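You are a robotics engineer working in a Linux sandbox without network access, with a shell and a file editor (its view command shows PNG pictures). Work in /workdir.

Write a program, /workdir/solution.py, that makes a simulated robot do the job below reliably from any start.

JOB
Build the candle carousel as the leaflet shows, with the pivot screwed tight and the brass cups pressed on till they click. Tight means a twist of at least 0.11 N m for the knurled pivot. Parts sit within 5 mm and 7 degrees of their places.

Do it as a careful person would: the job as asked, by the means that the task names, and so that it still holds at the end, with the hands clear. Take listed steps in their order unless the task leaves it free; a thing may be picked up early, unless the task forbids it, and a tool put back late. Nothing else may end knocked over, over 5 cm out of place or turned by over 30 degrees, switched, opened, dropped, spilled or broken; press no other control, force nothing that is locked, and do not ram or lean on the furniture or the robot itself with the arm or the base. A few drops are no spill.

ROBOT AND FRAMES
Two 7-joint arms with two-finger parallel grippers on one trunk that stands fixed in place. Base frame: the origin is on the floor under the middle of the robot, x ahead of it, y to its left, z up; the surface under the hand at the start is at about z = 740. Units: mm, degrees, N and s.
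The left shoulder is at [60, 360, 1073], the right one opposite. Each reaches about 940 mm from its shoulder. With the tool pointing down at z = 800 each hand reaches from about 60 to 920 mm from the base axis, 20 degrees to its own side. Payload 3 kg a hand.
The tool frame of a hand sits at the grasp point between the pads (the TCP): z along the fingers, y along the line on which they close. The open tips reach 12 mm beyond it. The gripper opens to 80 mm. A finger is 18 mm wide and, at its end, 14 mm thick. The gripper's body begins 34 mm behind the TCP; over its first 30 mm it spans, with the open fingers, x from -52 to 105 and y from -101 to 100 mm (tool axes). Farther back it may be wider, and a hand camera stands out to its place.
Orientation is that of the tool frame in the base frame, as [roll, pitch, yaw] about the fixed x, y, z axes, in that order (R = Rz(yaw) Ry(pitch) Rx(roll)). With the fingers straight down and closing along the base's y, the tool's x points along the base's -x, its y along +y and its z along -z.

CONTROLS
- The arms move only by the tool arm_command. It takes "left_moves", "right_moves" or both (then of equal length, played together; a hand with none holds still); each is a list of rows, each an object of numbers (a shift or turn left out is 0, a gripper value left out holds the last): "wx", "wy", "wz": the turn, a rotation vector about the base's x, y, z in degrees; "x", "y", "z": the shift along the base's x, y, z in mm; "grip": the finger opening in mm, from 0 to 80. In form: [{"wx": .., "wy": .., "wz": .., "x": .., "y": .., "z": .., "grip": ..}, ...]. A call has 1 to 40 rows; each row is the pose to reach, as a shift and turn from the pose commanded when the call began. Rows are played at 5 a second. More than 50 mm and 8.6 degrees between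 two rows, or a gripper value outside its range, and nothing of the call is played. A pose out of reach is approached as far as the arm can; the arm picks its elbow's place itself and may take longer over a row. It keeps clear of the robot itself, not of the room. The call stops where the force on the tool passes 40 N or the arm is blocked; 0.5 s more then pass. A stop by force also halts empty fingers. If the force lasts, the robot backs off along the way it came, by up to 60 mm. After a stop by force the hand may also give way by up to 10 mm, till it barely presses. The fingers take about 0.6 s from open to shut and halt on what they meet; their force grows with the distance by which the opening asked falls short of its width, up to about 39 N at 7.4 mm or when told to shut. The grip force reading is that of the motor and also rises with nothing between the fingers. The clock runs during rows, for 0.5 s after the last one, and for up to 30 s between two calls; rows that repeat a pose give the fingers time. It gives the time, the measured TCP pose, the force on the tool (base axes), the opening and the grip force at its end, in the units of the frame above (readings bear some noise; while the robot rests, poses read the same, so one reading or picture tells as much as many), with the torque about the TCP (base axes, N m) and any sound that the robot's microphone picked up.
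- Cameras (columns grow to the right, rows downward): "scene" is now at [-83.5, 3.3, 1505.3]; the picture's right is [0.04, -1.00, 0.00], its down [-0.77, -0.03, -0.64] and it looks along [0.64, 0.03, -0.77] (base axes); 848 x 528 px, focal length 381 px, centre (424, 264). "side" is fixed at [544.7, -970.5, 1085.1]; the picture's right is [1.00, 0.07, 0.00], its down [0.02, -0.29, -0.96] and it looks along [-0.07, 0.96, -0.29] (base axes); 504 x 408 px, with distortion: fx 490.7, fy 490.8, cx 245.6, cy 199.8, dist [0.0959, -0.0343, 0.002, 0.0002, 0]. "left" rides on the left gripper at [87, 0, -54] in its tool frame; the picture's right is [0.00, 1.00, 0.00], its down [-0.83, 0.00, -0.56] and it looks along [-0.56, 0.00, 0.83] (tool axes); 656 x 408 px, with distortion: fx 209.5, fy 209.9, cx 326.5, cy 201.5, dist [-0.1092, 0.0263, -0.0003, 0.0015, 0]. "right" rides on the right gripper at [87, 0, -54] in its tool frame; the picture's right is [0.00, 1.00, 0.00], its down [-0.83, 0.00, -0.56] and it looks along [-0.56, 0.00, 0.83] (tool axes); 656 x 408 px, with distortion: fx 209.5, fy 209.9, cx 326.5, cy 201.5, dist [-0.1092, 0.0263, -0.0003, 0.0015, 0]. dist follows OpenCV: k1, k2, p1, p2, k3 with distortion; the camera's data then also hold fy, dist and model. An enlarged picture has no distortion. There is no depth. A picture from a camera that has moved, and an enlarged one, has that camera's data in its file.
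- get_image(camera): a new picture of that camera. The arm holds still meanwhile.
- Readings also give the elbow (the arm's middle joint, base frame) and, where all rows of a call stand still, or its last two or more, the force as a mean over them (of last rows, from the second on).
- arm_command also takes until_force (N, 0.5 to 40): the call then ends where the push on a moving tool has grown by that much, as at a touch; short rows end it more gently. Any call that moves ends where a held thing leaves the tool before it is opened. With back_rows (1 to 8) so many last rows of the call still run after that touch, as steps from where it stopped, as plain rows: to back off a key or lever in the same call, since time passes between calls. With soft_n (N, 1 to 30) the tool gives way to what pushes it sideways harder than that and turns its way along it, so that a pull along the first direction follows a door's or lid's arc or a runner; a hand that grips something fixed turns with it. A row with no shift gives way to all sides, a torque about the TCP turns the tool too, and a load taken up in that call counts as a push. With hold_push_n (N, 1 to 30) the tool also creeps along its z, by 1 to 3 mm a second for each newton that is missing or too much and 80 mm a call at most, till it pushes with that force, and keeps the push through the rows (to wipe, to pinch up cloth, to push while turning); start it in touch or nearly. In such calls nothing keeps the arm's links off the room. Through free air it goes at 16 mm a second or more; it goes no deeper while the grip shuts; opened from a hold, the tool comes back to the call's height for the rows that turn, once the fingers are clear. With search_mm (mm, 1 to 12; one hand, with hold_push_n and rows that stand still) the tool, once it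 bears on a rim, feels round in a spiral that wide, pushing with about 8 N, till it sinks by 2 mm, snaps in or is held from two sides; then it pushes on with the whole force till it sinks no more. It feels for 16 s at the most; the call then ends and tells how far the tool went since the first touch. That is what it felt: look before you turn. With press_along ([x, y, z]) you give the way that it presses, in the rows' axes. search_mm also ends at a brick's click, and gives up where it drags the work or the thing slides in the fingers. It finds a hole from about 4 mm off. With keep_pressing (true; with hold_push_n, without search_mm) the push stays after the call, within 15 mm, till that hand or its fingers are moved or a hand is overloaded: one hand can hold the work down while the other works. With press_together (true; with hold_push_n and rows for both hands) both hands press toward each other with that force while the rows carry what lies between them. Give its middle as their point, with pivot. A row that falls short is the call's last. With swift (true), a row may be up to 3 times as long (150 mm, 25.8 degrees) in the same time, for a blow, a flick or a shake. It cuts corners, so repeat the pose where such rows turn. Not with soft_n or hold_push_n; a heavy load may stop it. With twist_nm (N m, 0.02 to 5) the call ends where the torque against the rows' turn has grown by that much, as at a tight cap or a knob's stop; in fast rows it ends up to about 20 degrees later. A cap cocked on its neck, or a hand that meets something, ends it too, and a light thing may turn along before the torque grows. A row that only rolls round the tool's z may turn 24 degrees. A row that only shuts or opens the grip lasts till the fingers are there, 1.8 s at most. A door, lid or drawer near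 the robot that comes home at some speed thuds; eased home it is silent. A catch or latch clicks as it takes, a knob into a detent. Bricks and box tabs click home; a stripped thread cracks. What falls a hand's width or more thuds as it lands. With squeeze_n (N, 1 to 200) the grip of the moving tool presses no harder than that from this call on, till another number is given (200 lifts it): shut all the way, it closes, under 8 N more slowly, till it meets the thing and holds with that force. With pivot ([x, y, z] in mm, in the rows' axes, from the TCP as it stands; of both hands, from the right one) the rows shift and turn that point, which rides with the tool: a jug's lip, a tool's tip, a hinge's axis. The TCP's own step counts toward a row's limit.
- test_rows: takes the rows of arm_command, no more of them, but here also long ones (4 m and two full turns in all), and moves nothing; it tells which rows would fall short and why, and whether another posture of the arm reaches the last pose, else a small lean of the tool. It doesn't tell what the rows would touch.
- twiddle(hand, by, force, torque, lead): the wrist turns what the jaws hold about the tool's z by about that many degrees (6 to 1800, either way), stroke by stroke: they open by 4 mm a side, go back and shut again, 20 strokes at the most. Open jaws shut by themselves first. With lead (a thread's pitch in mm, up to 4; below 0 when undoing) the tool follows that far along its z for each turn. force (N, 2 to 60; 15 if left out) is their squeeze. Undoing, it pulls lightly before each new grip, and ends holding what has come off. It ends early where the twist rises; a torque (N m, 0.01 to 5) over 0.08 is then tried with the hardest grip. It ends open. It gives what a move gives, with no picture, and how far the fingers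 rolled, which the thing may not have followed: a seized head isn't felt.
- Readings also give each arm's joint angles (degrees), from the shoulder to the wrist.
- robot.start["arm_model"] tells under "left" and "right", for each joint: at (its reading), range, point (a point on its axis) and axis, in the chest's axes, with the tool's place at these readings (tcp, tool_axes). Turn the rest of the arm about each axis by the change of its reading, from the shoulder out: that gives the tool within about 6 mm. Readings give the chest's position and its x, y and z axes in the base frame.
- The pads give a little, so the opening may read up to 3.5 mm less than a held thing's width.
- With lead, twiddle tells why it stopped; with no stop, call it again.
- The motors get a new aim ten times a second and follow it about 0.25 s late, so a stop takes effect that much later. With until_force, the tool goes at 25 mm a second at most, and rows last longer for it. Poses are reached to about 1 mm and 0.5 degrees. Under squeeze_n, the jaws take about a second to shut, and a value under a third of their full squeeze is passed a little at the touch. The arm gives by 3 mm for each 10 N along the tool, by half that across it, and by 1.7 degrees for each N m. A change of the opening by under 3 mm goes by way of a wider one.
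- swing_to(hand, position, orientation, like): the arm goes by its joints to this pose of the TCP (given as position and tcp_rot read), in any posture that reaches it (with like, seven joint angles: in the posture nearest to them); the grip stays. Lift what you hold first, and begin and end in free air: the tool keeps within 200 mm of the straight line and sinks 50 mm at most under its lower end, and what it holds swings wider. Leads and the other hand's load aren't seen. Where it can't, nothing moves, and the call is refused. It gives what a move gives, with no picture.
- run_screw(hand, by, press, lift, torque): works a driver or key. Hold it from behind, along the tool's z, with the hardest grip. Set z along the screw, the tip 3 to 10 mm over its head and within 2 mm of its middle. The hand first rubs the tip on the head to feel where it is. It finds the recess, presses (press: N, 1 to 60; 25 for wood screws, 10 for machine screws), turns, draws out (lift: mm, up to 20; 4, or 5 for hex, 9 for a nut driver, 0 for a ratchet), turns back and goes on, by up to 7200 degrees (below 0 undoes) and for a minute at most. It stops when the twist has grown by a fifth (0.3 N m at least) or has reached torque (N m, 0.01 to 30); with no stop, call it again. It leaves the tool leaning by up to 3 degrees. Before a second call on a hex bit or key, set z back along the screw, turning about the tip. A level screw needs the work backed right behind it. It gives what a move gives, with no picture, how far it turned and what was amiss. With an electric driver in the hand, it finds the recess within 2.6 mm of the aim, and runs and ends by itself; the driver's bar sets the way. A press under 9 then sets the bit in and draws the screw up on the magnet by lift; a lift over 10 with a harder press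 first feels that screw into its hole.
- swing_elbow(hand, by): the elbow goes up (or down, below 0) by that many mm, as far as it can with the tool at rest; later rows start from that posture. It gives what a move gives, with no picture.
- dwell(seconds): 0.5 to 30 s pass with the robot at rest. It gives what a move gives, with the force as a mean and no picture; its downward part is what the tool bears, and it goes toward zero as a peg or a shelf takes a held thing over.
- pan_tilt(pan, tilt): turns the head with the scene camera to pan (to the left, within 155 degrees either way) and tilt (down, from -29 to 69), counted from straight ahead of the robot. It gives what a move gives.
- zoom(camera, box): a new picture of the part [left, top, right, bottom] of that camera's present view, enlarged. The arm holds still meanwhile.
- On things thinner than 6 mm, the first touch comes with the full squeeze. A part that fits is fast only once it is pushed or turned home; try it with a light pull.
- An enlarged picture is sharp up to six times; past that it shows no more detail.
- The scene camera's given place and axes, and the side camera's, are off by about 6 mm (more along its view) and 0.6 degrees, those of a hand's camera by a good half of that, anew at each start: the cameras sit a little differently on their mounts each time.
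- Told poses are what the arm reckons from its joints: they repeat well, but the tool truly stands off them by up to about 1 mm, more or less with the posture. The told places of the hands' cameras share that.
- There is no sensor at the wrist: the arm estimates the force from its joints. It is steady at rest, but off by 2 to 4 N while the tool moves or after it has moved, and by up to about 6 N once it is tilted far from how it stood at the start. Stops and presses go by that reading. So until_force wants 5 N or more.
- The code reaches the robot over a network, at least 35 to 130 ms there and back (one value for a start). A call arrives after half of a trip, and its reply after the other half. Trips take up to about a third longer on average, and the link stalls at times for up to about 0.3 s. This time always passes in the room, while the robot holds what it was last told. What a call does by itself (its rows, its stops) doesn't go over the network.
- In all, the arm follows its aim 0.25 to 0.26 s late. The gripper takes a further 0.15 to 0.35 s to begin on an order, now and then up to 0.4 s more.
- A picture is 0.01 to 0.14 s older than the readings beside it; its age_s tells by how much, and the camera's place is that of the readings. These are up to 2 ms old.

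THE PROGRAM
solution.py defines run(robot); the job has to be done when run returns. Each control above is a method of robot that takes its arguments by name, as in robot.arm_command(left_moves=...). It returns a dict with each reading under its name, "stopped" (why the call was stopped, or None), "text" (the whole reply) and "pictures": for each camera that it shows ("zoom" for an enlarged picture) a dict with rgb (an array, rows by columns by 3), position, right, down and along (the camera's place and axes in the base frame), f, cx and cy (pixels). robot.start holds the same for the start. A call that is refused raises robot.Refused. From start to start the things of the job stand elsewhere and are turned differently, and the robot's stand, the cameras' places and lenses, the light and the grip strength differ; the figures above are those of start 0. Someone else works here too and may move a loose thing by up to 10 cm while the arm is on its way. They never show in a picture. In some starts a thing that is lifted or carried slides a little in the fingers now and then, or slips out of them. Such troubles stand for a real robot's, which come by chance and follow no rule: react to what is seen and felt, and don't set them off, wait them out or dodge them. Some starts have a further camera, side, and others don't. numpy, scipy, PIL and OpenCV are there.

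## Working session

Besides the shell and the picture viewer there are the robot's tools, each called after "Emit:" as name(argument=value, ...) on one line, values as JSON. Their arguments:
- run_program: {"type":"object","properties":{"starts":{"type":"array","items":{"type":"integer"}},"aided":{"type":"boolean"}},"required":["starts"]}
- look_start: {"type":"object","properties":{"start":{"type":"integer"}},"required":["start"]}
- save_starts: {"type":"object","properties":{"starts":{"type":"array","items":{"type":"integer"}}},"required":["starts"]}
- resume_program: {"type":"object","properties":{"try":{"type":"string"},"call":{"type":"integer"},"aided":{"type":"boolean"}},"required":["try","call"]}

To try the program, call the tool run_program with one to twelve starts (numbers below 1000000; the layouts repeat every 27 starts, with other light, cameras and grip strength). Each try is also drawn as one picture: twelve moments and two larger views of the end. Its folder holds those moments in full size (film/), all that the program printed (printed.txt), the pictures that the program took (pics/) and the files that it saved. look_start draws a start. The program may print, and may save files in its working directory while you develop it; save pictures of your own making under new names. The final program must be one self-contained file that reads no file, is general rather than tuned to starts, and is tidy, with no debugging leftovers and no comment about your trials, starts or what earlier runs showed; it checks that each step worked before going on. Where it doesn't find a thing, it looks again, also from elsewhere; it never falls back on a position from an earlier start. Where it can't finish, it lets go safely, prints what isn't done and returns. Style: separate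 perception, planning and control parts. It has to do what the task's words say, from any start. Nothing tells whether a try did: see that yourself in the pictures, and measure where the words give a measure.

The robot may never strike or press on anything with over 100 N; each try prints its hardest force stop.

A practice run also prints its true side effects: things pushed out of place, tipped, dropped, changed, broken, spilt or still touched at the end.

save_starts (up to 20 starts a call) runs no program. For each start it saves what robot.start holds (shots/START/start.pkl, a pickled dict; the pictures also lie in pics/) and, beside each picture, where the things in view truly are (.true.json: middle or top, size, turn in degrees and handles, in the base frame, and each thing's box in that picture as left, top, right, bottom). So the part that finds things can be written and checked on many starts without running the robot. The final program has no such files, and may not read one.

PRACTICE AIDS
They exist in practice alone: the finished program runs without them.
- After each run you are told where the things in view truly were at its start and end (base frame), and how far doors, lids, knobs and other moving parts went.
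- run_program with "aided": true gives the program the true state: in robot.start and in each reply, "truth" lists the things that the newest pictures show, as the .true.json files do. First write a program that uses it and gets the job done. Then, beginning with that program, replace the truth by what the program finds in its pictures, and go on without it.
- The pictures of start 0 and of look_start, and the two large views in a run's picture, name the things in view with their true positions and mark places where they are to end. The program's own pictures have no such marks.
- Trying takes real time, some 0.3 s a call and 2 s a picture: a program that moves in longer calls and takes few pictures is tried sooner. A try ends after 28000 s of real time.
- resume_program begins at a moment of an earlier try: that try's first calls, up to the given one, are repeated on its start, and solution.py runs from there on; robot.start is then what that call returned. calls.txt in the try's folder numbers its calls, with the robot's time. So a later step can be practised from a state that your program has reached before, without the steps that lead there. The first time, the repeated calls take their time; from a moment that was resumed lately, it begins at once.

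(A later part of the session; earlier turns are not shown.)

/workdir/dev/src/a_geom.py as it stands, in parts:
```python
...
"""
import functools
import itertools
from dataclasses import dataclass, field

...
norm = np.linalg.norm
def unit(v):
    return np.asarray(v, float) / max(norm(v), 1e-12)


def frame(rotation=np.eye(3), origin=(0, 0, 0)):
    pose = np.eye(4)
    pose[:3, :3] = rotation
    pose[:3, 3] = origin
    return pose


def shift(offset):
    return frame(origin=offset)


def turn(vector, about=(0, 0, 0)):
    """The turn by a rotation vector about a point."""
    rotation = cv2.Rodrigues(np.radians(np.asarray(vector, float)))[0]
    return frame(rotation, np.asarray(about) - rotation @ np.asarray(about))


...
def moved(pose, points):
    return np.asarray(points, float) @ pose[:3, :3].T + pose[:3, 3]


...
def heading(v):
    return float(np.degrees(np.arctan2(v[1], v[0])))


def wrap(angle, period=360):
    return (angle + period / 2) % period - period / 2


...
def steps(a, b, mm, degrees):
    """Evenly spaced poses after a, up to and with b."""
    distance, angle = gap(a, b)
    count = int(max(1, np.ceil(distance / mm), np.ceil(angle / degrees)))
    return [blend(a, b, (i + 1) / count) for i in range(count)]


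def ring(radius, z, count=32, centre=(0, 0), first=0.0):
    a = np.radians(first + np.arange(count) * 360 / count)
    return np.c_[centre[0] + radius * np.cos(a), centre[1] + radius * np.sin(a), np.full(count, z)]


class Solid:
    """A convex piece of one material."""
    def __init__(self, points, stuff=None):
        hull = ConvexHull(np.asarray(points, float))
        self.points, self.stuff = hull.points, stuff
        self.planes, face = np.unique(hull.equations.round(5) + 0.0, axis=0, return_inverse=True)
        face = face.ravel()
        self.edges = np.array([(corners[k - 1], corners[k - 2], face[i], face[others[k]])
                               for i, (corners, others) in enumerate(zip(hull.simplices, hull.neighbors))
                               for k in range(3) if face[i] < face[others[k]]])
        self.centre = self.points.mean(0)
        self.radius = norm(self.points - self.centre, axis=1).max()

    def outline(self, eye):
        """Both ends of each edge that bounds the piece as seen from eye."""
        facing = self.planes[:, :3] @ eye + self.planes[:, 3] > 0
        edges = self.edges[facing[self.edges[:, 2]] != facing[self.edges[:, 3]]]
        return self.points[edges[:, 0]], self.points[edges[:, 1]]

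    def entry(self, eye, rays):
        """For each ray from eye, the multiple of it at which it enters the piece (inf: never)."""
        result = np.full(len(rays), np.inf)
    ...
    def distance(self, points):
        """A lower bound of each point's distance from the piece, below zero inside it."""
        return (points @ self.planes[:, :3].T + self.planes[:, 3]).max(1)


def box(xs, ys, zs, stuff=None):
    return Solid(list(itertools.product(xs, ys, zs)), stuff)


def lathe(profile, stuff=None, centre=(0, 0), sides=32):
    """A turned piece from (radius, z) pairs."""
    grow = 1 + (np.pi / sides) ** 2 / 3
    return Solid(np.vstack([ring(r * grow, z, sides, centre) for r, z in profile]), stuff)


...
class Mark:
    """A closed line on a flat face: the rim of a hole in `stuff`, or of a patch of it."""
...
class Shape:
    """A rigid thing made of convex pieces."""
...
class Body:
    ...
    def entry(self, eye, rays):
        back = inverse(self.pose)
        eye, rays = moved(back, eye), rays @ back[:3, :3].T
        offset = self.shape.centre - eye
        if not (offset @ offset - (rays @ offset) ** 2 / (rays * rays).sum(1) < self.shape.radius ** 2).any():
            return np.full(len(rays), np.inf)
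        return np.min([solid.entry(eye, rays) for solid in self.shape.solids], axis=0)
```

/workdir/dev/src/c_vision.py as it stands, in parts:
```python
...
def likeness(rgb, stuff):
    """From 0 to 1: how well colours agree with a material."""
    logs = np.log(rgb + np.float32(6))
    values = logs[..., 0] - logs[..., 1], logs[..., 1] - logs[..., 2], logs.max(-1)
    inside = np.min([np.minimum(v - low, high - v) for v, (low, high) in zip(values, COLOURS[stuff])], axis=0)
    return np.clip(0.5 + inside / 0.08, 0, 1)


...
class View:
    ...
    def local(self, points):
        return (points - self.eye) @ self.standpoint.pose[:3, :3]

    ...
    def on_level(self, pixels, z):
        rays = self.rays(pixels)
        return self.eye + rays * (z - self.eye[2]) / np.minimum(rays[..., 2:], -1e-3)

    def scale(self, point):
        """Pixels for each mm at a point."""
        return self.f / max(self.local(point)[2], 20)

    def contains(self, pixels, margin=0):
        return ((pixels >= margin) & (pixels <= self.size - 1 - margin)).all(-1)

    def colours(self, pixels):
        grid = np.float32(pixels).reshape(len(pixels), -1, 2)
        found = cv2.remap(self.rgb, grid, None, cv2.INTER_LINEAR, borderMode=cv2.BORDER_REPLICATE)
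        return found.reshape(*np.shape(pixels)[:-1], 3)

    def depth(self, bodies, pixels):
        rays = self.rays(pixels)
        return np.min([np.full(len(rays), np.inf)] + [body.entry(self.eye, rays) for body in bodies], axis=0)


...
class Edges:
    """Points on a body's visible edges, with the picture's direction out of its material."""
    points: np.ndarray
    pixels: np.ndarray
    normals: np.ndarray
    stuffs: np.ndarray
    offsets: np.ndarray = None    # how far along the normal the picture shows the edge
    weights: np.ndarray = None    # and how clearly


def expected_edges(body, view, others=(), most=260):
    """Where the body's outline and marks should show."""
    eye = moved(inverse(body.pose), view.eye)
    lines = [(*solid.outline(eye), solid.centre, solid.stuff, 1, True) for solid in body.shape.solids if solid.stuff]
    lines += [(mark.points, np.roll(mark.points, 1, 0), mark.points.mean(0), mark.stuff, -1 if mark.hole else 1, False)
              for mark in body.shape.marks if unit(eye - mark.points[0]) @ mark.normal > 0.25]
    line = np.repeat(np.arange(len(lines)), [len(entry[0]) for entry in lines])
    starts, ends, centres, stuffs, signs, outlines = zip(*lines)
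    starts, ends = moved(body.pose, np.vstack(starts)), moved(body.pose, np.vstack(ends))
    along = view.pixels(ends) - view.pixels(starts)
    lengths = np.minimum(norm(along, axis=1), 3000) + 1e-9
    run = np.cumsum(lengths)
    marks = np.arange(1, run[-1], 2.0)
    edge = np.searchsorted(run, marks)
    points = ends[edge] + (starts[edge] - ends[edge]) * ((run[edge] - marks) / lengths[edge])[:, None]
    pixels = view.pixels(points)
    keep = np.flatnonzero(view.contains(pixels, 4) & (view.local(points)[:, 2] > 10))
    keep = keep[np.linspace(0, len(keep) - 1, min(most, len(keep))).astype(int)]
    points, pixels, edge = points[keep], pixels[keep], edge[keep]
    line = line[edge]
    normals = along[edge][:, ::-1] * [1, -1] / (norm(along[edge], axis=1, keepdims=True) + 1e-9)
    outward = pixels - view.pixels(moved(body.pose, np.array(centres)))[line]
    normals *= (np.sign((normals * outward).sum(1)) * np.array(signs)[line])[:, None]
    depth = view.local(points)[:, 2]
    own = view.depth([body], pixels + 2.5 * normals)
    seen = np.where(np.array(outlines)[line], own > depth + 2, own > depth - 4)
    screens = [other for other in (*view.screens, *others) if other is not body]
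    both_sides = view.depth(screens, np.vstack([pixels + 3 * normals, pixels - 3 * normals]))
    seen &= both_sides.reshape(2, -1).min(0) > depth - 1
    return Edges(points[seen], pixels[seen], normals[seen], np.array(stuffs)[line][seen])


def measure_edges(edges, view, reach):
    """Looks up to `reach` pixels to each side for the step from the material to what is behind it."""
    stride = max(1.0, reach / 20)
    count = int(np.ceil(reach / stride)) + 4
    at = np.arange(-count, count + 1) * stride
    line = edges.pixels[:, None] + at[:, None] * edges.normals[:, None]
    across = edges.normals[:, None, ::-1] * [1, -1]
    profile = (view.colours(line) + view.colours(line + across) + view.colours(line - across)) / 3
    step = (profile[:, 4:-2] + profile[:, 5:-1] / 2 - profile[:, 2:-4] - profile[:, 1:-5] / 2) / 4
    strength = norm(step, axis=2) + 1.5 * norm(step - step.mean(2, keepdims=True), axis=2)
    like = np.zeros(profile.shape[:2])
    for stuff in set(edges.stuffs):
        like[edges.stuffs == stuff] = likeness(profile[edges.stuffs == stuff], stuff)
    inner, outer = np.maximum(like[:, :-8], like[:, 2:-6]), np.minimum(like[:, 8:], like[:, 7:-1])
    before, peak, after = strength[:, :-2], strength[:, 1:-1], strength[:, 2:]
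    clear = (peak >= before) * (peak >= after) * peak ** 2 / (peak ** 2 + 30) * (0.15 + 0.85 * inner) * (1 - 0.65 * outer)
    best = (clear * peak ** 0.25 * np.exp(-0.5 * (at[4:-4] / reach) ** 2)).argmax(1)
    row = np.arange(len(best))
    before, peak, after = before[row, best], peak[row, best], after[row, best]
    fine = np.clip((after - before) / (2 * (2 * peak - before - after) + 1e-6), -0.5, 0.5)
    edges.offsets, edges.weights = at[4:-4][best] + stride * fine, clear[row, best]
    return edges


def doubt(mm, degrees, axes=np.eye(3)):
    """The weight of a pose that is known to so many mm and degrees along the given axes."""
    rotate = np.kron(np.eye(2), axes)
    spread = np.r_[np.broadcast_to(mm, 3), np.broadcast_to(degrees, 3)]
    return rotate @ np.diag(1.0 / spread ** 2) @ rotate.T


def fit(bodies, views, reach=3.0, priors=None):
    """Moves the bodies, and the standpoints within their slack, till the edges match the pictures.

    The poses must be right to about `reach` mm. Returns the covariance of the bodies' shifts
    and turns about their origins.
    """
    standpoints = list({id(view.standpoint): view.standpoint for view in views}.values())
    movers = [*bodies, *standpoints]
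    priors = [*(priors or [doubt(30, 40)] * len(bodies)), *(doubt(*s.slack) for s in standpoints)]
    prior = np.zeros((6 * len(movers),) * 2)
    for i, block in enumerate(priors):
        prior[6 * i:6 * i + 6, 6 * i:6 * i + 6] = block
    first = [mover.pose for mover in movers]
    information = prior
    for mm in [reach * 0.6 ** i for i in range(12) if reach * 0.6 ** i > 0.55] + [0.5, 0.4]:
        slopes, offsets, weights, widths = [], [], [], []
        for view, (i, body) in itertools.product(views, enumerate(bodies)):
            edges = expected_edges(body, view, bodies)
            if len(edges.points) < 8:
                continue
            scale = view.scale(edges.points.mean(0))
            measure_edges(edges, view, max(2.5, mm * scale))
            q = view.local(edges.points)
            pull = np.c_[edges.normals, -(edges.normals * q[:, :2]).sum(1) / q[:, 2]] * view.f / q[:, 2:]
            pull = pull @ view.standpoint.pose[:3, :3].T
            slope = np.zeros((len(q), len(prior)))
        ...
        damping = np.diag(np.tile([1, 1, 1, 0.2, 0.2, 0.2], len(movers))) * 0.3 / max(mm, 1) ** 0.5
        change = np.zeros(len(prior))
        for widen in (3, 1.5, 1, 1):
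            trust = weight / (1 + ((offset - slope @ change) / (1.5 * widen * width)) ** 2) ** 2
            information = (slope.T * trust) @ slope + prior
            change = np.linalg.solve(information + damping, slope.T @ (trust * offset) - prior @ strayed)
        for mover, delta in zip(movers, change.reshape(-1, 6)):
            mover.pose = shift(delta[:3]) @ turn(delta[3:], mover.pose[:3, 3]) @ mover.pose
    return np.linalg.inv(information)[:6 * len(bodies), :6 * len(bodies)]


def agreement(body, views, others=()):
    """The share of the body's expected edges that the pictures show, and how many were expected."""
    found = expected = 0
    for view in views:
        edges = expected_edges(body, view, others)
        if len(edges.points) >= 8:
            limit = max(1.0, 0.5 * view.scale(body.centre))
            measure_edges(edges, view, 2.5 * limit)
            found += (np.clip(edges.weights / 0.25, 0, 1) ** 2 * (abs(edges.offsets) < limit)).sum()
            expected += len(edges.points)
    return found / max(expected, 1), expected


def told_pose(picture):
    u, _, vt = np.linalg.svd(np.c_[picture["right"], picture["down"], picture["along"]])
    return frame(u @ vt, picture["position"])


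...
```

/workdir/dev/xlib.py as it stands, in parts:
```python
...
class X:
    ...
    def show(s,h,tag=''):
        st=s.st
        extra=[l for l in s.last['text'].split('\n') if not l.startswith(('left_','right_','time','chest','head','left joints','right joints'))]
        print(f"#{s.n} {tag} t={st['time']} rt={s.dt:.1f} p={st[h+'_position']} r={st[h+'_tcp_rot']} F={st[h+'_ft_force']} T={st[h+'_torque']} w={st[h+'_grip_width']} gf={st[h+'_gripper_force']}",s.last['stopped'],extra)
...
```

View /workdir/v/a.png

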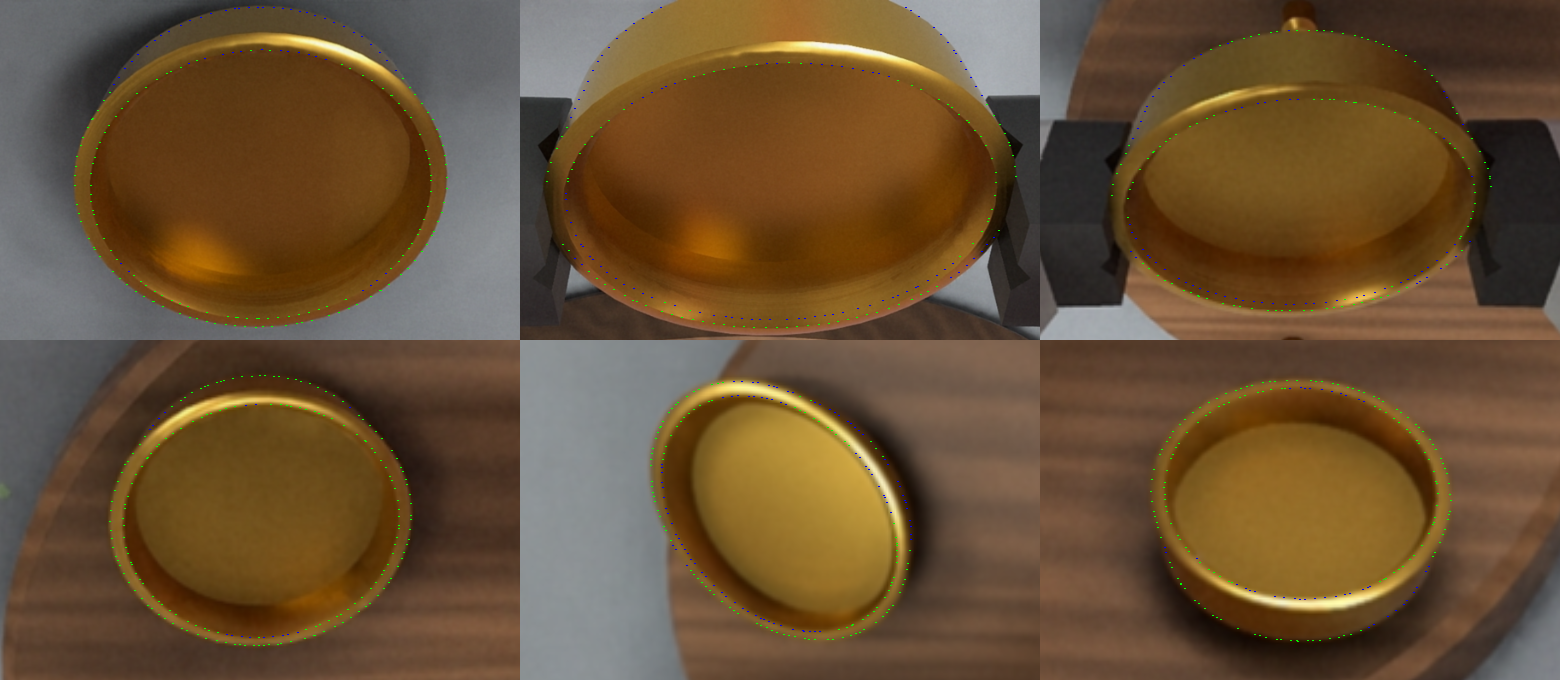

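```bash
cd /workdir/dev; cp -r src src_v0; python - <<'EOF'
import re
s=open('src/a_geom.py').read()
s=s.replace('''        self.points, self.stuff = hull.points, stuff
''','''        self.points, self.triangles, self.stuff = hull.points, hull.points[hull.simplices], stuff
''')
s=s.replace('''        return (points @ self.planes[:, :3].T + self.planes[:, 3]).max(1)
''','''        return (points @ self.planes[:, :3].T + self.planes[:, 3]).max(1)

    def cloud(self, spacing):
        """Points spread over the surface."""
        count = int(min(4 * self.radius / spacing, 60)) + 1
        shares = np.array([(i, j, count - i - j) for i in range(count + 1) for j in range(count + 1 - i)]) / count
        points = np.vstack([self.points, *(shares @ self.triangles)])
        return points[np.unique(np.round(points / spacing) @ [1e6, 1e3, 1], return_index=True)[1]]
''')
s=s.replace('''        self.radius = norm(self.points - self.centre, axis=1).max()


@dataclass(eq=False)
class Body:''','''        self.radius = norm(self.points - self.centre, axis=1).max()
        self.half = self.points.max(0) - self.centre

    @functools.cached_property
    def cloud(self):
        return np.vstack([solid.cloud(6) for solid in self.solids])


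@dataclass(eq=False)
class Body:''')
s+='''
    def clearance(self, points, margins, enough):
        """The least distance from the points, less their margins; never more than `enough`."""
        points = moved(inverse(self.pose), points)
        beyond = abs(points - self.shape.centre) - self.shape.half
        near = np.maximum(np.maximum(beyond[:, 0], beyond[:, 1]), beyond[:, 2]) - margins < enough
        if not near.any():
            return enough
        points, margins = points[near], margins[near]
        return min(enough, *((solid.distance(points) - margins).min() for solid in self.shape.solids))
'''
s=s.replace("from dataclasses import dataclass, field","from dataclasses import dataclass").replace("import functools","import copy\nimport functools")
open('src/a_geom.py','w').write(s)
EOF
cat > src/b_kit.py <<'EOF'
# ======================================================================================
# Shapes of the kit, its tray and the robot. A part's z points up when it is built in,
# and its origin is the point that comes to rest on its seat.
# ======================================================================================

TABLE_LEVEL, BASE_HEIGHT, TRAY_HEIGHT = 740.0, 18.0, 9.0
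PEGS = ring(83, 0, 4, first=45)
FIGURE_HOLES = ring(35, 9, 3)
VANE_HOLES = ring(19, 16, 6, first=30)
RACK_HOLES = np.array([(-165 + 52 * i, 305.3, 3.6) for i in range(6)], float)
STANDS = np.array([(75, -190 - 70 * i, -2) for i in range(3)], float)
DOWN = frame(np.diag([-1.0, 1, -1]))
PAD_MIDDLE = 3.25
ROUND = 15


def grasp(point, yaw=0, pitch=0, depth=PAD_MIDDLE):
    """The tool's pose that has `point` between the pads; a positive pitch lifts the camera's side."""
    return shift(point) @ turn(yaw * Z) @ turn(pitch * Y) @ DOWN @ shift(-depth * Z)


@dataclass(eq=False)
class Kind(Shape):
    """A part of the kit."""
    name: str
    solids: list
    marks: list
    colour: str     # the material by which it is spotted
    rests: list     # (roll, pitch) in which it may lie, the likelier ones first
    repeat: int     # it is the same again after this turn about its z
    width: float    # between the pads
    grasps: list    # (the tool's pose in the part's frame, how much less that grasp is liked)
    depth: float    # how far it sinks into its seat or onto it


def vane_blade():
    outline = [(34.2, 6), (86.1, 21.95), (95, 16.95), (98, 0)]
    plate = [(x, side * y, z) for x, y in outline for side in (1, -1) for z in (-0.85, 0.85)]
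    return Solid(moved(shift(VANE_AXIS) @ turn(28 * X), plate), "pink")


def hub_marks(z, normal):
    squares = [ring(8.1 / np.sqrt(2), z, 4, hole[:2], heading(hole) + 45) for hole in VANE_HOLES]
    return [Mark(points, normal, "walnut") for points in squares + [ring(5.1, z, 24)]]


def top_grasps(height, yaws=(0,)):
    return [(grasp(height * Z, yaw, pitch), abs(pitch) / 50) for yaw in yaws for pitch in PITCHES]


BASE = Shape("base", [lathe([(108.5, -BASE_HEIGHT), (109.9, -16.5), (109.9, -3), (106.9, 0)], "walnut", sides=96),
                      lathe([(3, 0), (3, 10.5), (1.9, 11.6)], "steel", sides=16)]
             + [lathe([(2.9, 0), (2.9, 4.2), (1.6, 5.5)], "brass", peg[:2], 16) for peg in PEGS])
TRAY = Shape("tray", [box((-195, 125), (-430, 430), (-BASE_HEIGHT - TRAY_HEIGHT, -BASE_HEIGHT), "pine")])
TABLE = Shape("table", [box((-240, 570), (-650, 650), (-90, -BASE_HEIGHT - TRAY_HEIGHT))])
WALL = Shape("wall", [box((-900, 900), (650, 900), (-500, 1200))])
RACK = Shape("rack", [box((-180, 110), (293.5, 341), (-BASE_HEIGHT, 3.6), "white")],
             [Mark(ring(5, hole[2], 4, hole[:2], 45), Z, "white") for hole in RACK_HOLES])
STAND = Shape("stand", [lathe([(13, -16), (13, -0.7), (12.3, 0)], "white")], [Mark(ring(3.55, 0, 16), Z, "white")])
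LEAFLET = Shape("leaflet", [Solid([(x + back, y, z) for x, z in ((0, 0), (140, 262))
                                   for y in (-210, 210) for back in (0, 3)], "white"),
                            Solid([(x, y, z) for x, z in ((4, 0), (144, 262), (200, 0)) for y in (-150, 150)])])

PITCHES = 0, 12, -12, 24, -24, 36, -33, 48, 60
VANE_AXIS = 4.25 * Z

CUP = Kind(
    "cup", [lathe([(12, 0), (12, 7.2)], "brass", sides=24), lathe([(20.95, 7.1), (23.2, 17.4), (22.6, 18)], "brass")],
    [Mark(ring(21.2, 17.8, 40), Z, "brass")],
    colour="brass", rests=[(0, 0), (17, 0), (35, 0), (180, 0), (78, 0)], repeat=ROUND,
    width=46.4, grasps=top_grasps(16), depth=5.5)
PIVOT = Kind(
    "pivot", [lathe([(12, 0), (12.9, 2), (12.9, 14), (12, 16)], "brass", sides=24),
              lathe([(3, 16), (3, 71), (0.5, 78)], "steel", sides=16)], [],
    colour="brass", rests=[(0, 0), (90, 0), (101, 0), (62, 0), (20, 0)], repeat=ROUND,
    width=6, grasps=[(grasp(48.5 * Z), 0)] + [(grasp(height * Z, 0, pitch, depth), 0.3 + abs(pitch) / 50 + depth / 20)
                                              for height in (50, 32) for pitch in PITCHES[1:] for depth in (3, 7)],
    depth=11.6)
TEALIGHT = Kind(
    "tealight", [lathe([(18, 0), (18.9, 1), (18.9, 15.7)], "tin")],
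    [Mark(ring(18.7, 15.8, 32), Z, "pink", hole=False), Mark(ring(17.6, 0, 32), -Z, "pink", hole=False)],
    colour="pink", rests=[(0, 0), (14, 0), (28, 0), (90, 0)], repeat=ROUND,
    width=37.8, grasps=top_grasps(18), depth=7)
TURNTABLE = Kind(
    "turntable", [lathe([(49.3, 0), (50, 0.7), (50, 8.2), (49.3, 9)], "pine", sides=64),
                  lathe([(7.9, 9), (7.9, 124)], "pine", sides=24),
                  lathe([(7.9, 123.6), (10.9, 127.5), (10.9, 128)], "pine", sides=24),
                  lathe([(3.95, 128), (3.95, 146.8), (2.7, 148)], "pine", sides=16)],
    [Mark(ring(3.4, 8.1, 16, hole[:2]), Z, "pine") for hole in FIGURE_HOLES],
    colour="pine", rests=[(0, 0), (108, 0)], repeat=120,
    width=8, grasps=top_grasps(140, range(0, 120, 20)), depth=62)
CACTUS = Kind(
    "cactus", [lathe([(2, -8), (3, -7), (3, 0)], "pine", sides=16),
               lathe([(7.35, 0), (9.45, 12.2)], "clay", sides=24),
               lathe([(6.9, 12), (8.25, 18), (8.25, 36.7), (6.3, 42), (1, 43.5)], "green", sides=20)], [],
    colour="green", rests=[(0, 0), (92, 0), (15, 0), (72, 0), (108, 0), (50, 0)], repeat=ROUND,
    width=16.5, grasps=[(grasp(30 * Z, 0, pitch, depth), abs(pitch + 38) / 80 + depth / 20)
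                        for pitch in (-33, -39, -46, -53, -60, -20, 0, 30, 58) for depth in (3, 7)],
    depth=8)
HUB = Kind(
    "hub", [lathe([(27.2, 0), (28, 0.8), (28, 15.2), (27.2, 16)], "walnut", sides=48)],
    hub_marks(16, Z) + hub_marks(0, -Z),
    colour="walnut", rests=[(0, 0), (14, 0), (30, 0), (90, 0)], repeat=60,
    width=56, grasps=top_grasps(12.5, range(0, 60, 15)), depth=20)
VANE = Kind(
    "vane", [box((-2.8, 2.8), (-2.8, 2.8), (-14, 0), "pink"),
             box((-4.8, 36.8), (-3.9, 3.9), (0, 8.5), "pink"), vane_blade()], [],
    colour="pink", rests=[(-31, 9), (0, 4), (-55, 0), (-88, -9), (150, 2), (95, -9)], repeat=360,
    width=7.8, grasps=[(turn(roll * X, VANE_AXIS) @ grasp((x, 0, z), yaw, pitch),
                        abs(pitch) / 50 + (22 - x) / 30 + (z - 8) / 8 + abs(roll) / 30)
                       for roll in (0, 90, -90) for x, z in ((22, 8), (22, 9.75), (13, 9.75))
                       for yaw in (0, 180) for pitch in PITCHES],
    depth=14)
KINDS = TURNTABLE, HUB, CUP, PIVOT, CACTUS, TEALIGHT, VANE


def finger(side, opening):
    """One finger's pad, tip, slant and root, in the tool frame."""
    def piece(stuff, *levels):
        return Solid([(sign * half, side * (opening / 2 + y), z)
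                      for z, half, *ys in levels for y in ys for sign in (1, -1)], stuff)
    tip = (-5.5, 8.7), (8.6, 8.7), (10.7, 7.5), (12, 5)
    return [piece("rubber", *[(*level, 0.05, 9.2) for level in tip]),
            piece("grey", *[(*level, 9.2, 14.4) for level in tip]),
            piece("grey", (-5.5, 8.7, 7.65, 15.65), (-22.5, 10.35, 17.55, 25.3)),
            piece("grey", (-22.5, 10.35, 17.55, 25.3), (-42, 10.35, 17.55, 25.3)),
            piece(None, (-19.5, 10.5, 14.5, 20.5), (-31, 10.5, 8, 20.5), (-42, 10.5, 8, 20.5))]


HAND_BODY = [
    Solid([(sx * x, sy * y, z) for z, x, y in ((-35, 17, 96), (-42, 21, 102), (-75, 27, 103), (-122, 32, 103))
           for sx in (1, -1) for sy in (1, -1)]),
    box((-52, -27), (-17, 17), (-82, -47)),
    Solid([(x, y, z + dz) for x, z in ((20, -97), (94, -65)) for y in (-6, 6) for dz in (-8, 8)]),
    Solid(moved(shift((94.3, 0, -64.8)) @ turn(-34 * Y), list(itertools.product((-13, 13), repeat=3)))),
    Solid(moved(turn(-55 * Z), list(itertools.product((30, 92), (-22, 22), (-142, -107))))),
    lathe([(45, -107), (45, -260)], sides=12)]
LIMB = Shape("limb", [lathe([(40, -65), (72, -25), (72, 125), (40, 165)], sides=10)])


@functools.lru_cache(maxsize=64)
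def hand_shape(opening):
    return Shape("hand", finger(1, opening) + finger(-1, opening) + HAND_BODY)
EOF
python - <<'EOF'
s=open('src/c_vision.py').read()
s=s.replace('''    def depth(self, bodies, pixels):
''','''    def shrunk(self, factor):
        small = copy.copy(self)
        small.rgb = cv2.resize(self.rgb, None, fx=factor, fy=factor, interpolation=cv2.INTER_AREA)
        small.f, small.middle = self.f * factor, (self.middle + 0.5) * factor - 0.5
        small.size = np.array(small.rgb.shape[1::-1])
        return small

    def hiding(self, body, others):
        """The screens and other bodies that may stand between the camera and the body."""
        bodies = [body] + [other for other in (*self.screens, *others) if other is not body]
        offsets = np.array([other.centre for other in bodies]) - self.eye
        ranges, radii = norm(offsets, axis=1), np.array([other.shape.radius + 5 for other in bodies])
        cones = np.where(radii < ranges, np.arcsin(np.minimum(radii / ranges, 1)), np.pi)
        apart = np.arccos(np.clip(offsets @ offsets[0] / ranges / ranges[0], -1, 1))
        near = (apart < cones + cones[0]) & (ranges - radii < ranges[0] + radii[0])
        return list(itertools.compress(bodies[1:], near[1:]))

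    def polygons(self, body, stuff=None):
        """The body's pieces in the picture: all of them, or those of one material."""
        eye = moved(inverse(body.pose), self.eye)
        pieces = [solid.points for solid in body.shape.solids if stuff in (None, solid.stuff)]
        pieces += [mark.points for mark in body.shape.marks
                   if mark.stuff == stuff and not mark.hole and (eye - mark.points[0]) @ mark.normal > 0]
        polygons = []
        for piece in pieces:
            q = self.local(moved(body.pose, piece))
            ahead, behind = q[q[:, 2] >= 10, None], q[None, q[:, 2] < 10]
            if len(ahead):
                cuts = ahead + (behind - ahead) * (10 - ahead[..., 2:]) / (behind - ahead)[..., 2:]
                q = np.vstack([ahead[:, 0], cuts.reshape(-1, 3)])
                polygons.append(cv2.convexHull(np.float32(q[:, :2] / q[:, 2:] * self.f + self.middle))[:, 0])
        return polygons

    def depth(self, bodies, pixels):
''')
s=s.replace('''def expected_edges(body, view, others=(), most=260):
    """Where the body's outline and marks should show."""''','''def expected_edges(body, view, screens, most=260):
    """Where the body's outline and marks should show."""''')
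s=s.replace('''    screens = [other for other in (*view.screens, *others) if other is not body]
    both_sides = view.depth(screens, np.vstack([pixels + 3 * normals, pixels - 3 * normals]))
    seen &= both_sides.reshape(2, -1).min(0) > depth - 1
    return Edges(points[seen], pixels[seen], normals[seen], np.array(stuffs)[line][seen])
''','''    both_sides = view.depth(screens, np.vstack([pixels + 3 * normals, pixels - 3 * normals]))
    seen &= both_sides.reshape(2, -1).min(0) > depth - 1
    return Edges(points[seen], pixels[seen], normals[seen], np.array(stuffs)[line][seen], spacing)
''')
s=s.replace('''    marks = np.arange(1, run[-1], 2.0)
''','''    spacing = max(2.0, run[-1] / 1500)
    marks = np.arange(1, run[-1], spacing)
''')
s=s.replace('''    keep = keep[np.linspace(0, len(keep) - 1''','''    spacing *= max(1, len(keep) / most) / view.scale(body.centre)
    keep = keep[np.linspace(0, len(keep) - 1''')
s=s.replace('''    stuffs: np.ndarray
''','''    stuffs: np.ndarray
    spacing: float                # the length of edge that each point stands for
''')
s=s.replace('''    before, peak, after = strength[:, :-2]''','''    inner = np.maximum(inner, 0.4 * (edges.stuffs == "brass")[:, None])   # its rim mirrors what is around
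    before, peak, after = strength[:, :-2]''')
s=s.replace("def fit(bodies, views, reach=3.0, priors=None):","def fit(bodies, views, reach, priors, others=()):")
s=s.replace('''    The poses must be right to about `reach` mm. Returns the covariance of the bodies' shifts
    and turns about their origins.
''','''    The poses must be right to about `reach` mm; `priors` tell how well each is known.
''')
s=s.replace("priors = [*(priors or [doubt(30, 40)] * len(bodies)), *(doubt","priors = [*priors, *(doubt")
s=s.replace('''    information = prior
    for mm in''','''    sights = [(view, i, body, view.hiding(body, [*bodies, *others])) for view in views for i, body in enumerate(bodies)]
    for mm in''')
s=s.replace('''        for view, (i, body) in itertools.product(views, enumerate(bodies)):
            edges = expected_edges(body, view, bodies)''','''        for view, i, body, screens in sights:
            edges = expected_edges(body, view, screens)''')
s=s.replace('''    return np.linalg.inv(information)[:6 * len(bodies), :6 * len(bodies)]
''','')
a=s.index('def agreement'); b=s.index('def told_pose')
s=s[:a]+'''def agreement(body, views, others=(), mm=0.5):
    """The share of the body's expected edges that the pictures show, and their expected length."""
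    found = expected = 0.0
    for view in views:
        edges = expected_edges(body, view, view.hiding(body, others))
        if len(edges.points) >= 8:
            limit = max(1.0, mm * view.scale(body.centre))
            measure_edges(edges, view, 2.5 * limit)
            found += edges.spacing * (np.clip(edges.weights / 0.25, 0, 1) ** 2 * (abs(edges.offsets) < limit)).sum()
            expected += edges.spacing * len(edges.points)
    return found / max(expected, 1), expected


def painted(polygons, size, corner=(0, 0), grow=0):
    """A mask of the polygons, grown by so many pixels."""
    mask = np.zeros((size[1], size[0]), np.uint8)
    for polygon in polygons:
        cv2.fillConvexPoly(mask, np.int32(np.round((polygon - corner) * 4)), 1, shift=2)
    return (cv2.dilate(mask, disc(grow)) if grow else mask) > 0


def disc(radius):
    return cv2.getStructuringElement(cv2.MORPH_ELLIPSE, (2 * int(round(radius)) + 1,) * 2)


'''+s[b:]
open('src/c_vision.py','w').write(s)
EOF
cat > src/d_scene.py <<'EOF'
# ======================================================================================
# Perception: what is known about the table, and finding things on it
# ======================================================================================

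class Seat(Body):
    """The place of one part of the carousel. It rides on its holder."""

    def __init__(self, shape, holder, place):
        self.shape, self.holder, self.place = shape, holder, place
        self.offset, self.filled = place, holder is None

    @property
    def pose(self):
        return self.holder.pose @ self.offset if self.holder else self.offset

    @pose.setter
    def pose(self, pose):
        self.offset = inverse(self.holder.pose) @ pose if self.holder else pose


def leaflet_seats(base):
    """The carousel as the leaflet shows it, in the order of its steps."""
    cups = [Seat(CUP, base, shift(peg)) for peg in PEGS]
    tealights = [Seat(TEALIGHT, cup, shift(11 * Z)) for cup in cups]
    turntable = Seat(TURNTABLE, base, shift(16 * Z))
    cacti = [Seat(CACTUS, turntable, shift(hole)) for hole in FIGURE_HOLES]
    hub = Seat(HUB, turntable, shift(128 * Z))
    vanes = [Seat(VANE, hub, shift(hole) @ turn(heading(hole) * Z)) for hole in VANE_HOLES]
    return [*cups, Seat(PIVOT, base, np.eye(4)), *tealights, turntable, *cacti, hub, *vanes]


class Scene:
    """The table with the tray, the carousel as far as it is built, and the loose parts."""

    def __init__(self, origin):
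        self.origin = origin
        self.base = Seat(BASE, None, origin)
        self.seats = leaflet_seats(self.base)
        self.table, self.tray, self.wall = (Body(shape, origin) for shape in (TABLE, TRAY, WALL))
        self.holders = [Body(RACK, origin)] + [Body(STAND, origin @ shift(place)) for place in STANDS]
        self.homes = [Body(VANE, origin @ shift(hole + 3.5 * Z) @ turn(90 * Z) @ turn(5 * Y)) for hole in RACK_HOLES]
        self.homes += [Body(CACTUS, origin @ shift(place)) for place in STANDS]
        self.leaflet = Body(LEAFLET, origin @ shift((150, 0, -BASE_HEIGHT - TRAY_HEIGHT)))
        self.loose = []

    def seats_of(self, kind):
        return [seat for seat in self.seats if seat.shape is kind]

    def loose_of(self, kind):
        return [part for part in self.loose if part.shape is kind]

    def missing(self, kind):
        """How many parts of a kind are neither built in nor found."""
        return sum(not seat.filled for seat in self.seats_of(kind)) - len(self.loose_of(kind))

    def parts(self):
        return [seat for seat in self.seats if seat.filled] + self.loose

    def things(self):
        return [self.base, self.leaflet, *self.holders, *self.parts()]

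    def obstacles(self, but=()):
        return [body for body in (self.table, self.tray, self.wall, *self.things()) if body not in but]

    def level(self, points):
        """The height of the table, the tray or the base under each point."""
        eye = points[0] + 1e5 * Z
        share = np.min([body.entry(eye, points - eye) for body in (self.tray, self.base)], axis=0)
        return np.maximum(eye[2] + share * (points[:, 2] - eye[2]), self.origin[2, 3] - BASE_HEIGHT - TRAY_HEIGHT)

    def height(self, body):
        """How far a body floats over what is under it."""
        points = body.points
        return (points[:, 2] - self.level(points)).min()


def spot_base(view):
    """The base's rough pose: a walnut disc, turned like the tray around it."""
    level = TABLE_LEVEL + TRAY_HEIGHT + BASE_HEIGHT
    grid = np.stack(np.meshgrid(np.arange(200, 1100, 4.0), np.arange(-500, 500, 4.0), level - 9), -1)[:, :, 0]
    radius = 4 * np.hypot(*np.mgrid[-36:37, -36:37])
    inside, around = radius < 112, (radius > 114) & (radius < 140)
    score = cv2.filter2D(likeness(view.colours(view.pixels(grid)), "walnut"), -1,
                         inside / inside.sum() - around / around.sum())
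    centre = grid.reshape(-1, 3)[score.argmax()] + 9 * Z
    mat = np.array([(x, y, -BASE_HEIGHT) for x in (-185, 115) for y in np.arange(-420, 421, 5.0)])
    balance = colour_balance(view, centre)
    yaws = np.arange(-44, 45.0)
    score = np.array([likeness(balance * view.colours(view.pixels(centre + moved(turn(yaw * Z), mat))), "mat").mean()
                      for yaw in yaws])
    return shift(centre) @ turn(yaws[score > score.max() - 0.03].mean() * Z)


def colour_balance(view, centre):
    """The gains that give the mat around the base its own colour."""
    pixels = view.pixels(centre + np.vstack([ring(radius, -BASE_HEIGHT, 60) for radius in (125, 140, 160)]))
    logs = np.log(view.colours(pixels[view.contains(pixels)]) + 6)
    cast = np.median(logs - logs[:, 1:2], axis=0) - (-0.03, 0, 0.05)
    return np.float32(np.exp(-np.clip(cast, -0.15, 0.15)))


def spot_leaflet(view, origin):
    """The leaflet's rough pose: a white border that stands against the green table top."""
    up = unit((140, 0, 262))
    border = [(y * Y, -up) for y in range(-200, 201, 25)]
    border += [(side * 210 * Y + rise * up, side * Y) for side in (1, -1) for rise in range(15, 130, 16)]
    points = np.array([[point + step * outward for point, outward in border] for step in (-5, 9)])
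    mint = cv2.GaussianBlur(likeness(view.rgb, "mint"), (0, 0), 1.5)
    places = np.array(list(itertools.product(range(110, 360, 5), range(-360, 361, 8), [-BASE_HEIGHT - TRAY_HEIGHT])))
    best = []
    for yaw in range(-36, 37, 2):
        pixels = view.pixels(moved(origin, places[:, None, None] + moved(turn(yaw * Z), points)))
        pixels = np.clip(pixels.round().astype(int), 0, view.size - 1)
        inside, outside = mint[pixels[..., 1], pixels[..., 0]].transpose(1, 0, 2)
        score = (outside - 1.5 * inside).mean(1)
        best.append((score.max(), origin @ shift(places[score.argmax()]) @ turn(yaw * Z)))
    return max(best, key=lambda entry: entry[0])[1]


def match_holes(body, views, others):
    """Turns a hub or a turntable about its axis till its holes are where the pictures show them."""
    poses = [body.pose @ turn(yaw * Z) for yaw in wrap(np.arange(0, body.shape.repeat, 3.0), body.shape.repeat)]
    others = [other for other in others if other is not body]
    body.pose = max(poses, key=lambda pose: agreement(Body(body.shape, pose), views, others, 1.0)[0])


class Finder:
    """Explains the coloured blobs of one picture, within a radius of a point, by loose parts."""
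    BLOBS = {"pine": (6, 1500), "walnut": (3, 600), "brass": (2.5, 120), "green": (2, 100), "pink": (1.5, 200)}

    def __init__(self, scene, view, centre, radius):
        self.scene, self.view, self.centre, self.radius = scene, view, centre, radius
        self.small = view.shrunk(min(1.0, 1.1 / view.scale(centre)))
        self.scale = self.small.scale(centre)
        self.likes = {colour: likeness(self.small.rgb, colour) for colour in self.BLOBS}

    def covers(self, body):
        return norm((body.centre - self.centre)[:2]) < self.radius and self.view.contains(self.view.pixels(body.points)).all()

    def mask(self, bodies, stuff=None, grow=0.0):
        polygons = [polygon for body in bodies for polygon in self.small.polygons(body, stuff)]
        return painted(polygons, self.small.size, grow=grow * self.scale)

    def unexplained(self, colour):
        scene = self.scene
        known = [scene.leaflet, *scene.parts(), *self.view.screens] + [scene.base] * (colour in ("pine", "walnut"))
        return self.mask([scene.table]) & ~self.mask(known, grow=2)

    def run(self):
        """Checks the known parts, forgets those that are gone and adds new ones."""
        scene = self.scene
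        for part in filter(self.covers, list(scene.loose)):
            pixels = self.view.pixels(moved(part.pose, part.shape.cloud))
            hidden = self.view.depth(self.view.hiding(part, scene.things()), pixels) < self.view.local(part.centre)[2] - 20
            if hidden.mean() < 0.4:
                scene.loose.remove(part)
                seen = self.refined(Body(part.shape, part.pose), settle=False)
                if self.evidence(seen, 0.7) > 0:
                    part.pose = seen.pose
                    scene.loose.append(part)
        region = self.mask([Body(Shape("region", [lathe([(self.radius, 0), (self.radius, 25)])]), shift(self.centre))])
        for colour, (thickness, area) in self.BLOBS.items():
            untried = np.ones_like(region)
            for _ in range(12):
                free = self.unexplained(colour)
                blobs = np.uint8((self.likes[colour] > 0.5) & free & untried)
                blobs = cv2.morphologyEx(cv2.morphologyEx(blobs, cv2.MORPH_CLOSE, disc(1)), cv2.MORPH_OPEN,
                                         disc(thickness * self.scale))
                count, labels = cv2.connectedComponents(blobs)
                sizes = np.bincount(labels[region], minlength=count)[1:]
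                if count < 2 or sizes.max() < area * self.scale ** 2:
                    break
                blob = labels == sizes.argmax() + 1
                part = self.explain(blob, colour, free)
                if part:
                    scene.loose.append(part)
                else:
                    untried &= ~blob

    def explain(self, blob, colour, free):
        """The part that best accounts for a blob, or None."""
        best, most = None, 0
        for kind in (kind for kind in KINDS if kind.colour == colour):
            homes = [home for home in self.scene.homes if home.shape is kind and blob[self.mask([home], colour)].sum() > 20]
            tries = [(self.refined(Body(kind, home.pose), settle=False), 1.1) for home in homes]
            tries += [(self.refined(guess), likely) for guess, likely in self.guesses(kind, blob, free)]
            for body, likely in tries:
                evidence = likely * self.evidence(body, 0.5) if self.covers(body) else 0
                if evidence > most:
                    best, most = body, evidence
        return best

    def guesses(self, kind, blob, free):
        """Poses in which a part's coloured patch best covers the blob, each with how likely it is."""
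        small = self.small
        left, top, width, height = cv2.boundingRect(np.uint8(blob))
        middle = np.argwhere(blob).mean(0)[::-1]
        spot = small.on_level(middle, self.centre[2] + 10)
        half = int(kind.radius * small.scale(spot) * 1.5) + 8
        votes = np.pad(np.float32((2 * self.likes[kind.colour] - 1) * free), half)
        votes = votes[top:top + height + 2 * half, left:left + width + 2 * half]
        found = []
        for rank, (roll, pitch) in enumerate(kind.rests):
            lying = turn(pitch * Y) @ turn(roll * X) @ shift(-kind.centre)
            level = self.scene.level(spot[None])[0] - moved(lying, kind.points)[:, 2].min()
            matches = []
            for yaw in range(0, 360, 15) if roll % 180 or kind is VANE else [0]:
                body = Body(kind, shift(small.on_level(middle, level)) @ turn(yaw * Z) @ lying)
                polygons = small.polygons(body, kind.colour)
                if not polygons:
                    continue
                corners = np.vstack(polygons)
                corner = np.floor(corners.min(0)) - 5
                size = np.minimum(np.ptp(corners, axis=0).astype(int) + 12, 2 * half)
                inside = painted(polygons, size, corner)
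                template = np.float32(2 * inside) - painted(polygons, size, corner, 4)
                skip = half - size // 2 - np.minimum(size // 4, half - size // 2)
                window = votes[skip[1]:len(votes) - skip[1], skip[0]:votes.shape[1] - skip[0]]
                _, score, _, at = cv2.minMaxLoc(cv2.matchTemplate(window, template, cv2.TM_CCORR))
                place = small.on_level(middle + at + skip + (left, top) - half - corner, level)
                matches.append((score / abs(template).sum(), Body(kind, shift(place - body.centre) @ body.pose), rank))
            found += sorted(matches, key=lambda match: -match[0])[:6 if kind is PIVOT else 2 + 2 * (kind is CACTUS)]
        least = max(0.2, max(match[0] for match in found) - 0.15)
        return [(body, 1 - 0.03 * rank) for score, body, rank in found if score > least]

    def refined(self, body, settle=True):
        """Fits a guess to the edges. One picture tells little about its range, so it is set on the ground."""
        views, others = [self.view], self.scene.things()
        fit([body], views, 5, [doubt((8, 8, 2), 10)], others)
        if settle:
            ray = unit(body.centre - self.view.eye)
            body.pose = shift(ray / max(-ray[2], 0.4) * np.clip(self.scene.height(body), -10, 10)) @ body.pose
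            if body.shape in (HUB, TURNTABLE):
                match_holes(body, views, others)
            fit([body], views, 1.5, [doubt((8, 8, 2), 10)], others)
        return body

    def evidence(self, body, least):
        """How much of the picture speaks for a body; nothing if under `least` of its edges show."""
        colour = body.shape.colour
        share, length = agreement(body, [self.view], self.scene.things())
        if share < least:
            return 0
        whole = self.mask([body], colour)
        patch = whole & self.unexplained(colour)
        if patch.sum() < 0.4 * whole.sum() + 1 or self.likes[colour][patch].mean() < 0.5:
            return 0
        return (share - 0.4) * np.sqrt(length) * self.likes[colour][patch].mean()
EOF
cat > src/e_kin.py <<'EOF'
# ======================================================================================
# Planning: kinematics
# ======================================================================================

def lean_and_yaw(poses):
    """Splits tool poses into a lean (a level rotation vector) after a yaw from the pose DOWN."""
    x, z = poses[..., :3, 0], poses[..., :3, 2]
    axis = np.cross(-Z, z)
    sine = norm(axis, axis=-1, keepdims=True)
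    upright = x[..., :2] + z[..., :2] * x[..., 2:] / np.maximum(1 - z[..., 2:], 1e-6)
    return (axis / np.maximum(sine, 1e-9) * np.degrees(np.arctan2(sine, -z[..., 2:])),
            np.degrees(np.arctan2(-upright[..., 1], -upright[..., 0])))


class Kinematics:
    """One arm's joints, from the model that the robot gives at the start. Works on many poses at once."""
    STRETCHED = 42.0   # the elbow's bend below which the arm is too near its full stretch

    def __init__(self, model, chest):
        self.home = np.array(model["at"])
        self.low, self.high = np.array(model["range"], float).T
        self.low[3] = self.STRETCHED
        self.points = moved(chest, model["point"])
        self.axes = np.array([unit(chest[:3, :3] @ axis) for axis in model["axis"]])
        self.tool = chest @ frame(np.array(model["tool_axes"]).T, model["tcp"])
        self.skews = np.array([np.cross(np.eye(3), axis) for axis in self.axes])
        self.shoulder = self.points[0]

    def forward(self, joints):
        """The tool's poses, and a point and the direction of each joint's axis."""
        a = np.radians(joints - self.home)[..., None, None]
        links = np.tile(np.eye(4), (len(joints), 7, 1, 1))
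        links[..., :3, :3] += np.sin(a) * self.skews + (1 - np.cos(a)) * (self.skews @ self.skews)
        links[..., :3, 3] = self.points - (links[..., :3, :3] @ self.points[..., None])[..., 0]
        for i in range(1, 7):
            links[:, i] = links[:, i - 1] @ links[:, i]
        points = (links[..., :3, :3] @ self.points[..., None])[..., 0] + links[..., :3, 3]
        return links[:, 6] @ self.tool, points, (links[..., :3, :3] @ self.axes[..., None])[..., 0]

    def inverse(self, poses):
        """Joint angles with the elbow up, and the strain of each posture (inf: out of reach)."""
        poses = np.asarray(poses)
        reach = poses[:, :3, 3] - self.shoulder
        bearing = np.degrees(np.arctan2(reach[:, 1], reach[:, 0]))
        joints = np.tile([0.0, 20, 0, 110, 0, 45, 0], (len(poses), 1))
        joints[:, 0], joints[:, 6] = -bearing, lean_and_yaw(poses)[1] - bearing
        ease = np.array([1, 1, 0.3, 1, 1, 1, 1])
        for _ in range(16):
            tool, points, axes = self.forward(joints)
            twist = np.cross(tool[:, :3, :3], poses[:, :3, :3], axis=1).sum(2) / 2
            error = np.c_[poses[:, :3, 3] - tool[:, :3, 3], 4 * np.degrees(twist)]
            slope = np.concatenate([np.radians(np.cross(axes, tool[:, None, :3, 3] - points)), 4 * axes], 2) * ease[:, None]
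            change = ease * (slope @ np.linalg.solve(slope.transpose(0, 2, 1) @ slope + 0.02 * np.eye(6), error[..., None]))[..., 0]
            joints += change / np.maximum(abs(change).max(1, keepdims=True) / 25, 1)
            joints[:, 3] = np.maximum(joints[:, 3], self.STRETCHED - 6)
        middle = (self.low + self.high) / 2
        joints = middle + wrap(joints - middle)
        spare = np.minimum(joints - self.low, self.high - joints)
        strain = (np.clip(1 - spare / 28, 0, 1) ** 2).sum(1) * 1.5 + (joints[:, 4] / 110) ** 4
        return joints, np.where((norm(error, axis=1) < 1) & (spare.min(1) > 4), strain, np.inf)

    def spine(self, joints):
        """Points along the arm's middle, from the shoulder to the wrist."""
        tool, points, _ = self.forward(joints)
        corners = points[:, 0], points[:, 2], points[:, 3], points[:, 4], points[:, 6] - 107 * tool[:, :3, 2]
        return np.concatenate([np.linspace(a, b, count, False, axis=1) for a, b, count in
                               zip(corners, corners[1:], (3, 1, 4, 1))] + [corners[-1][:, None]], 1)
EOF
```

```text
(no output)
```

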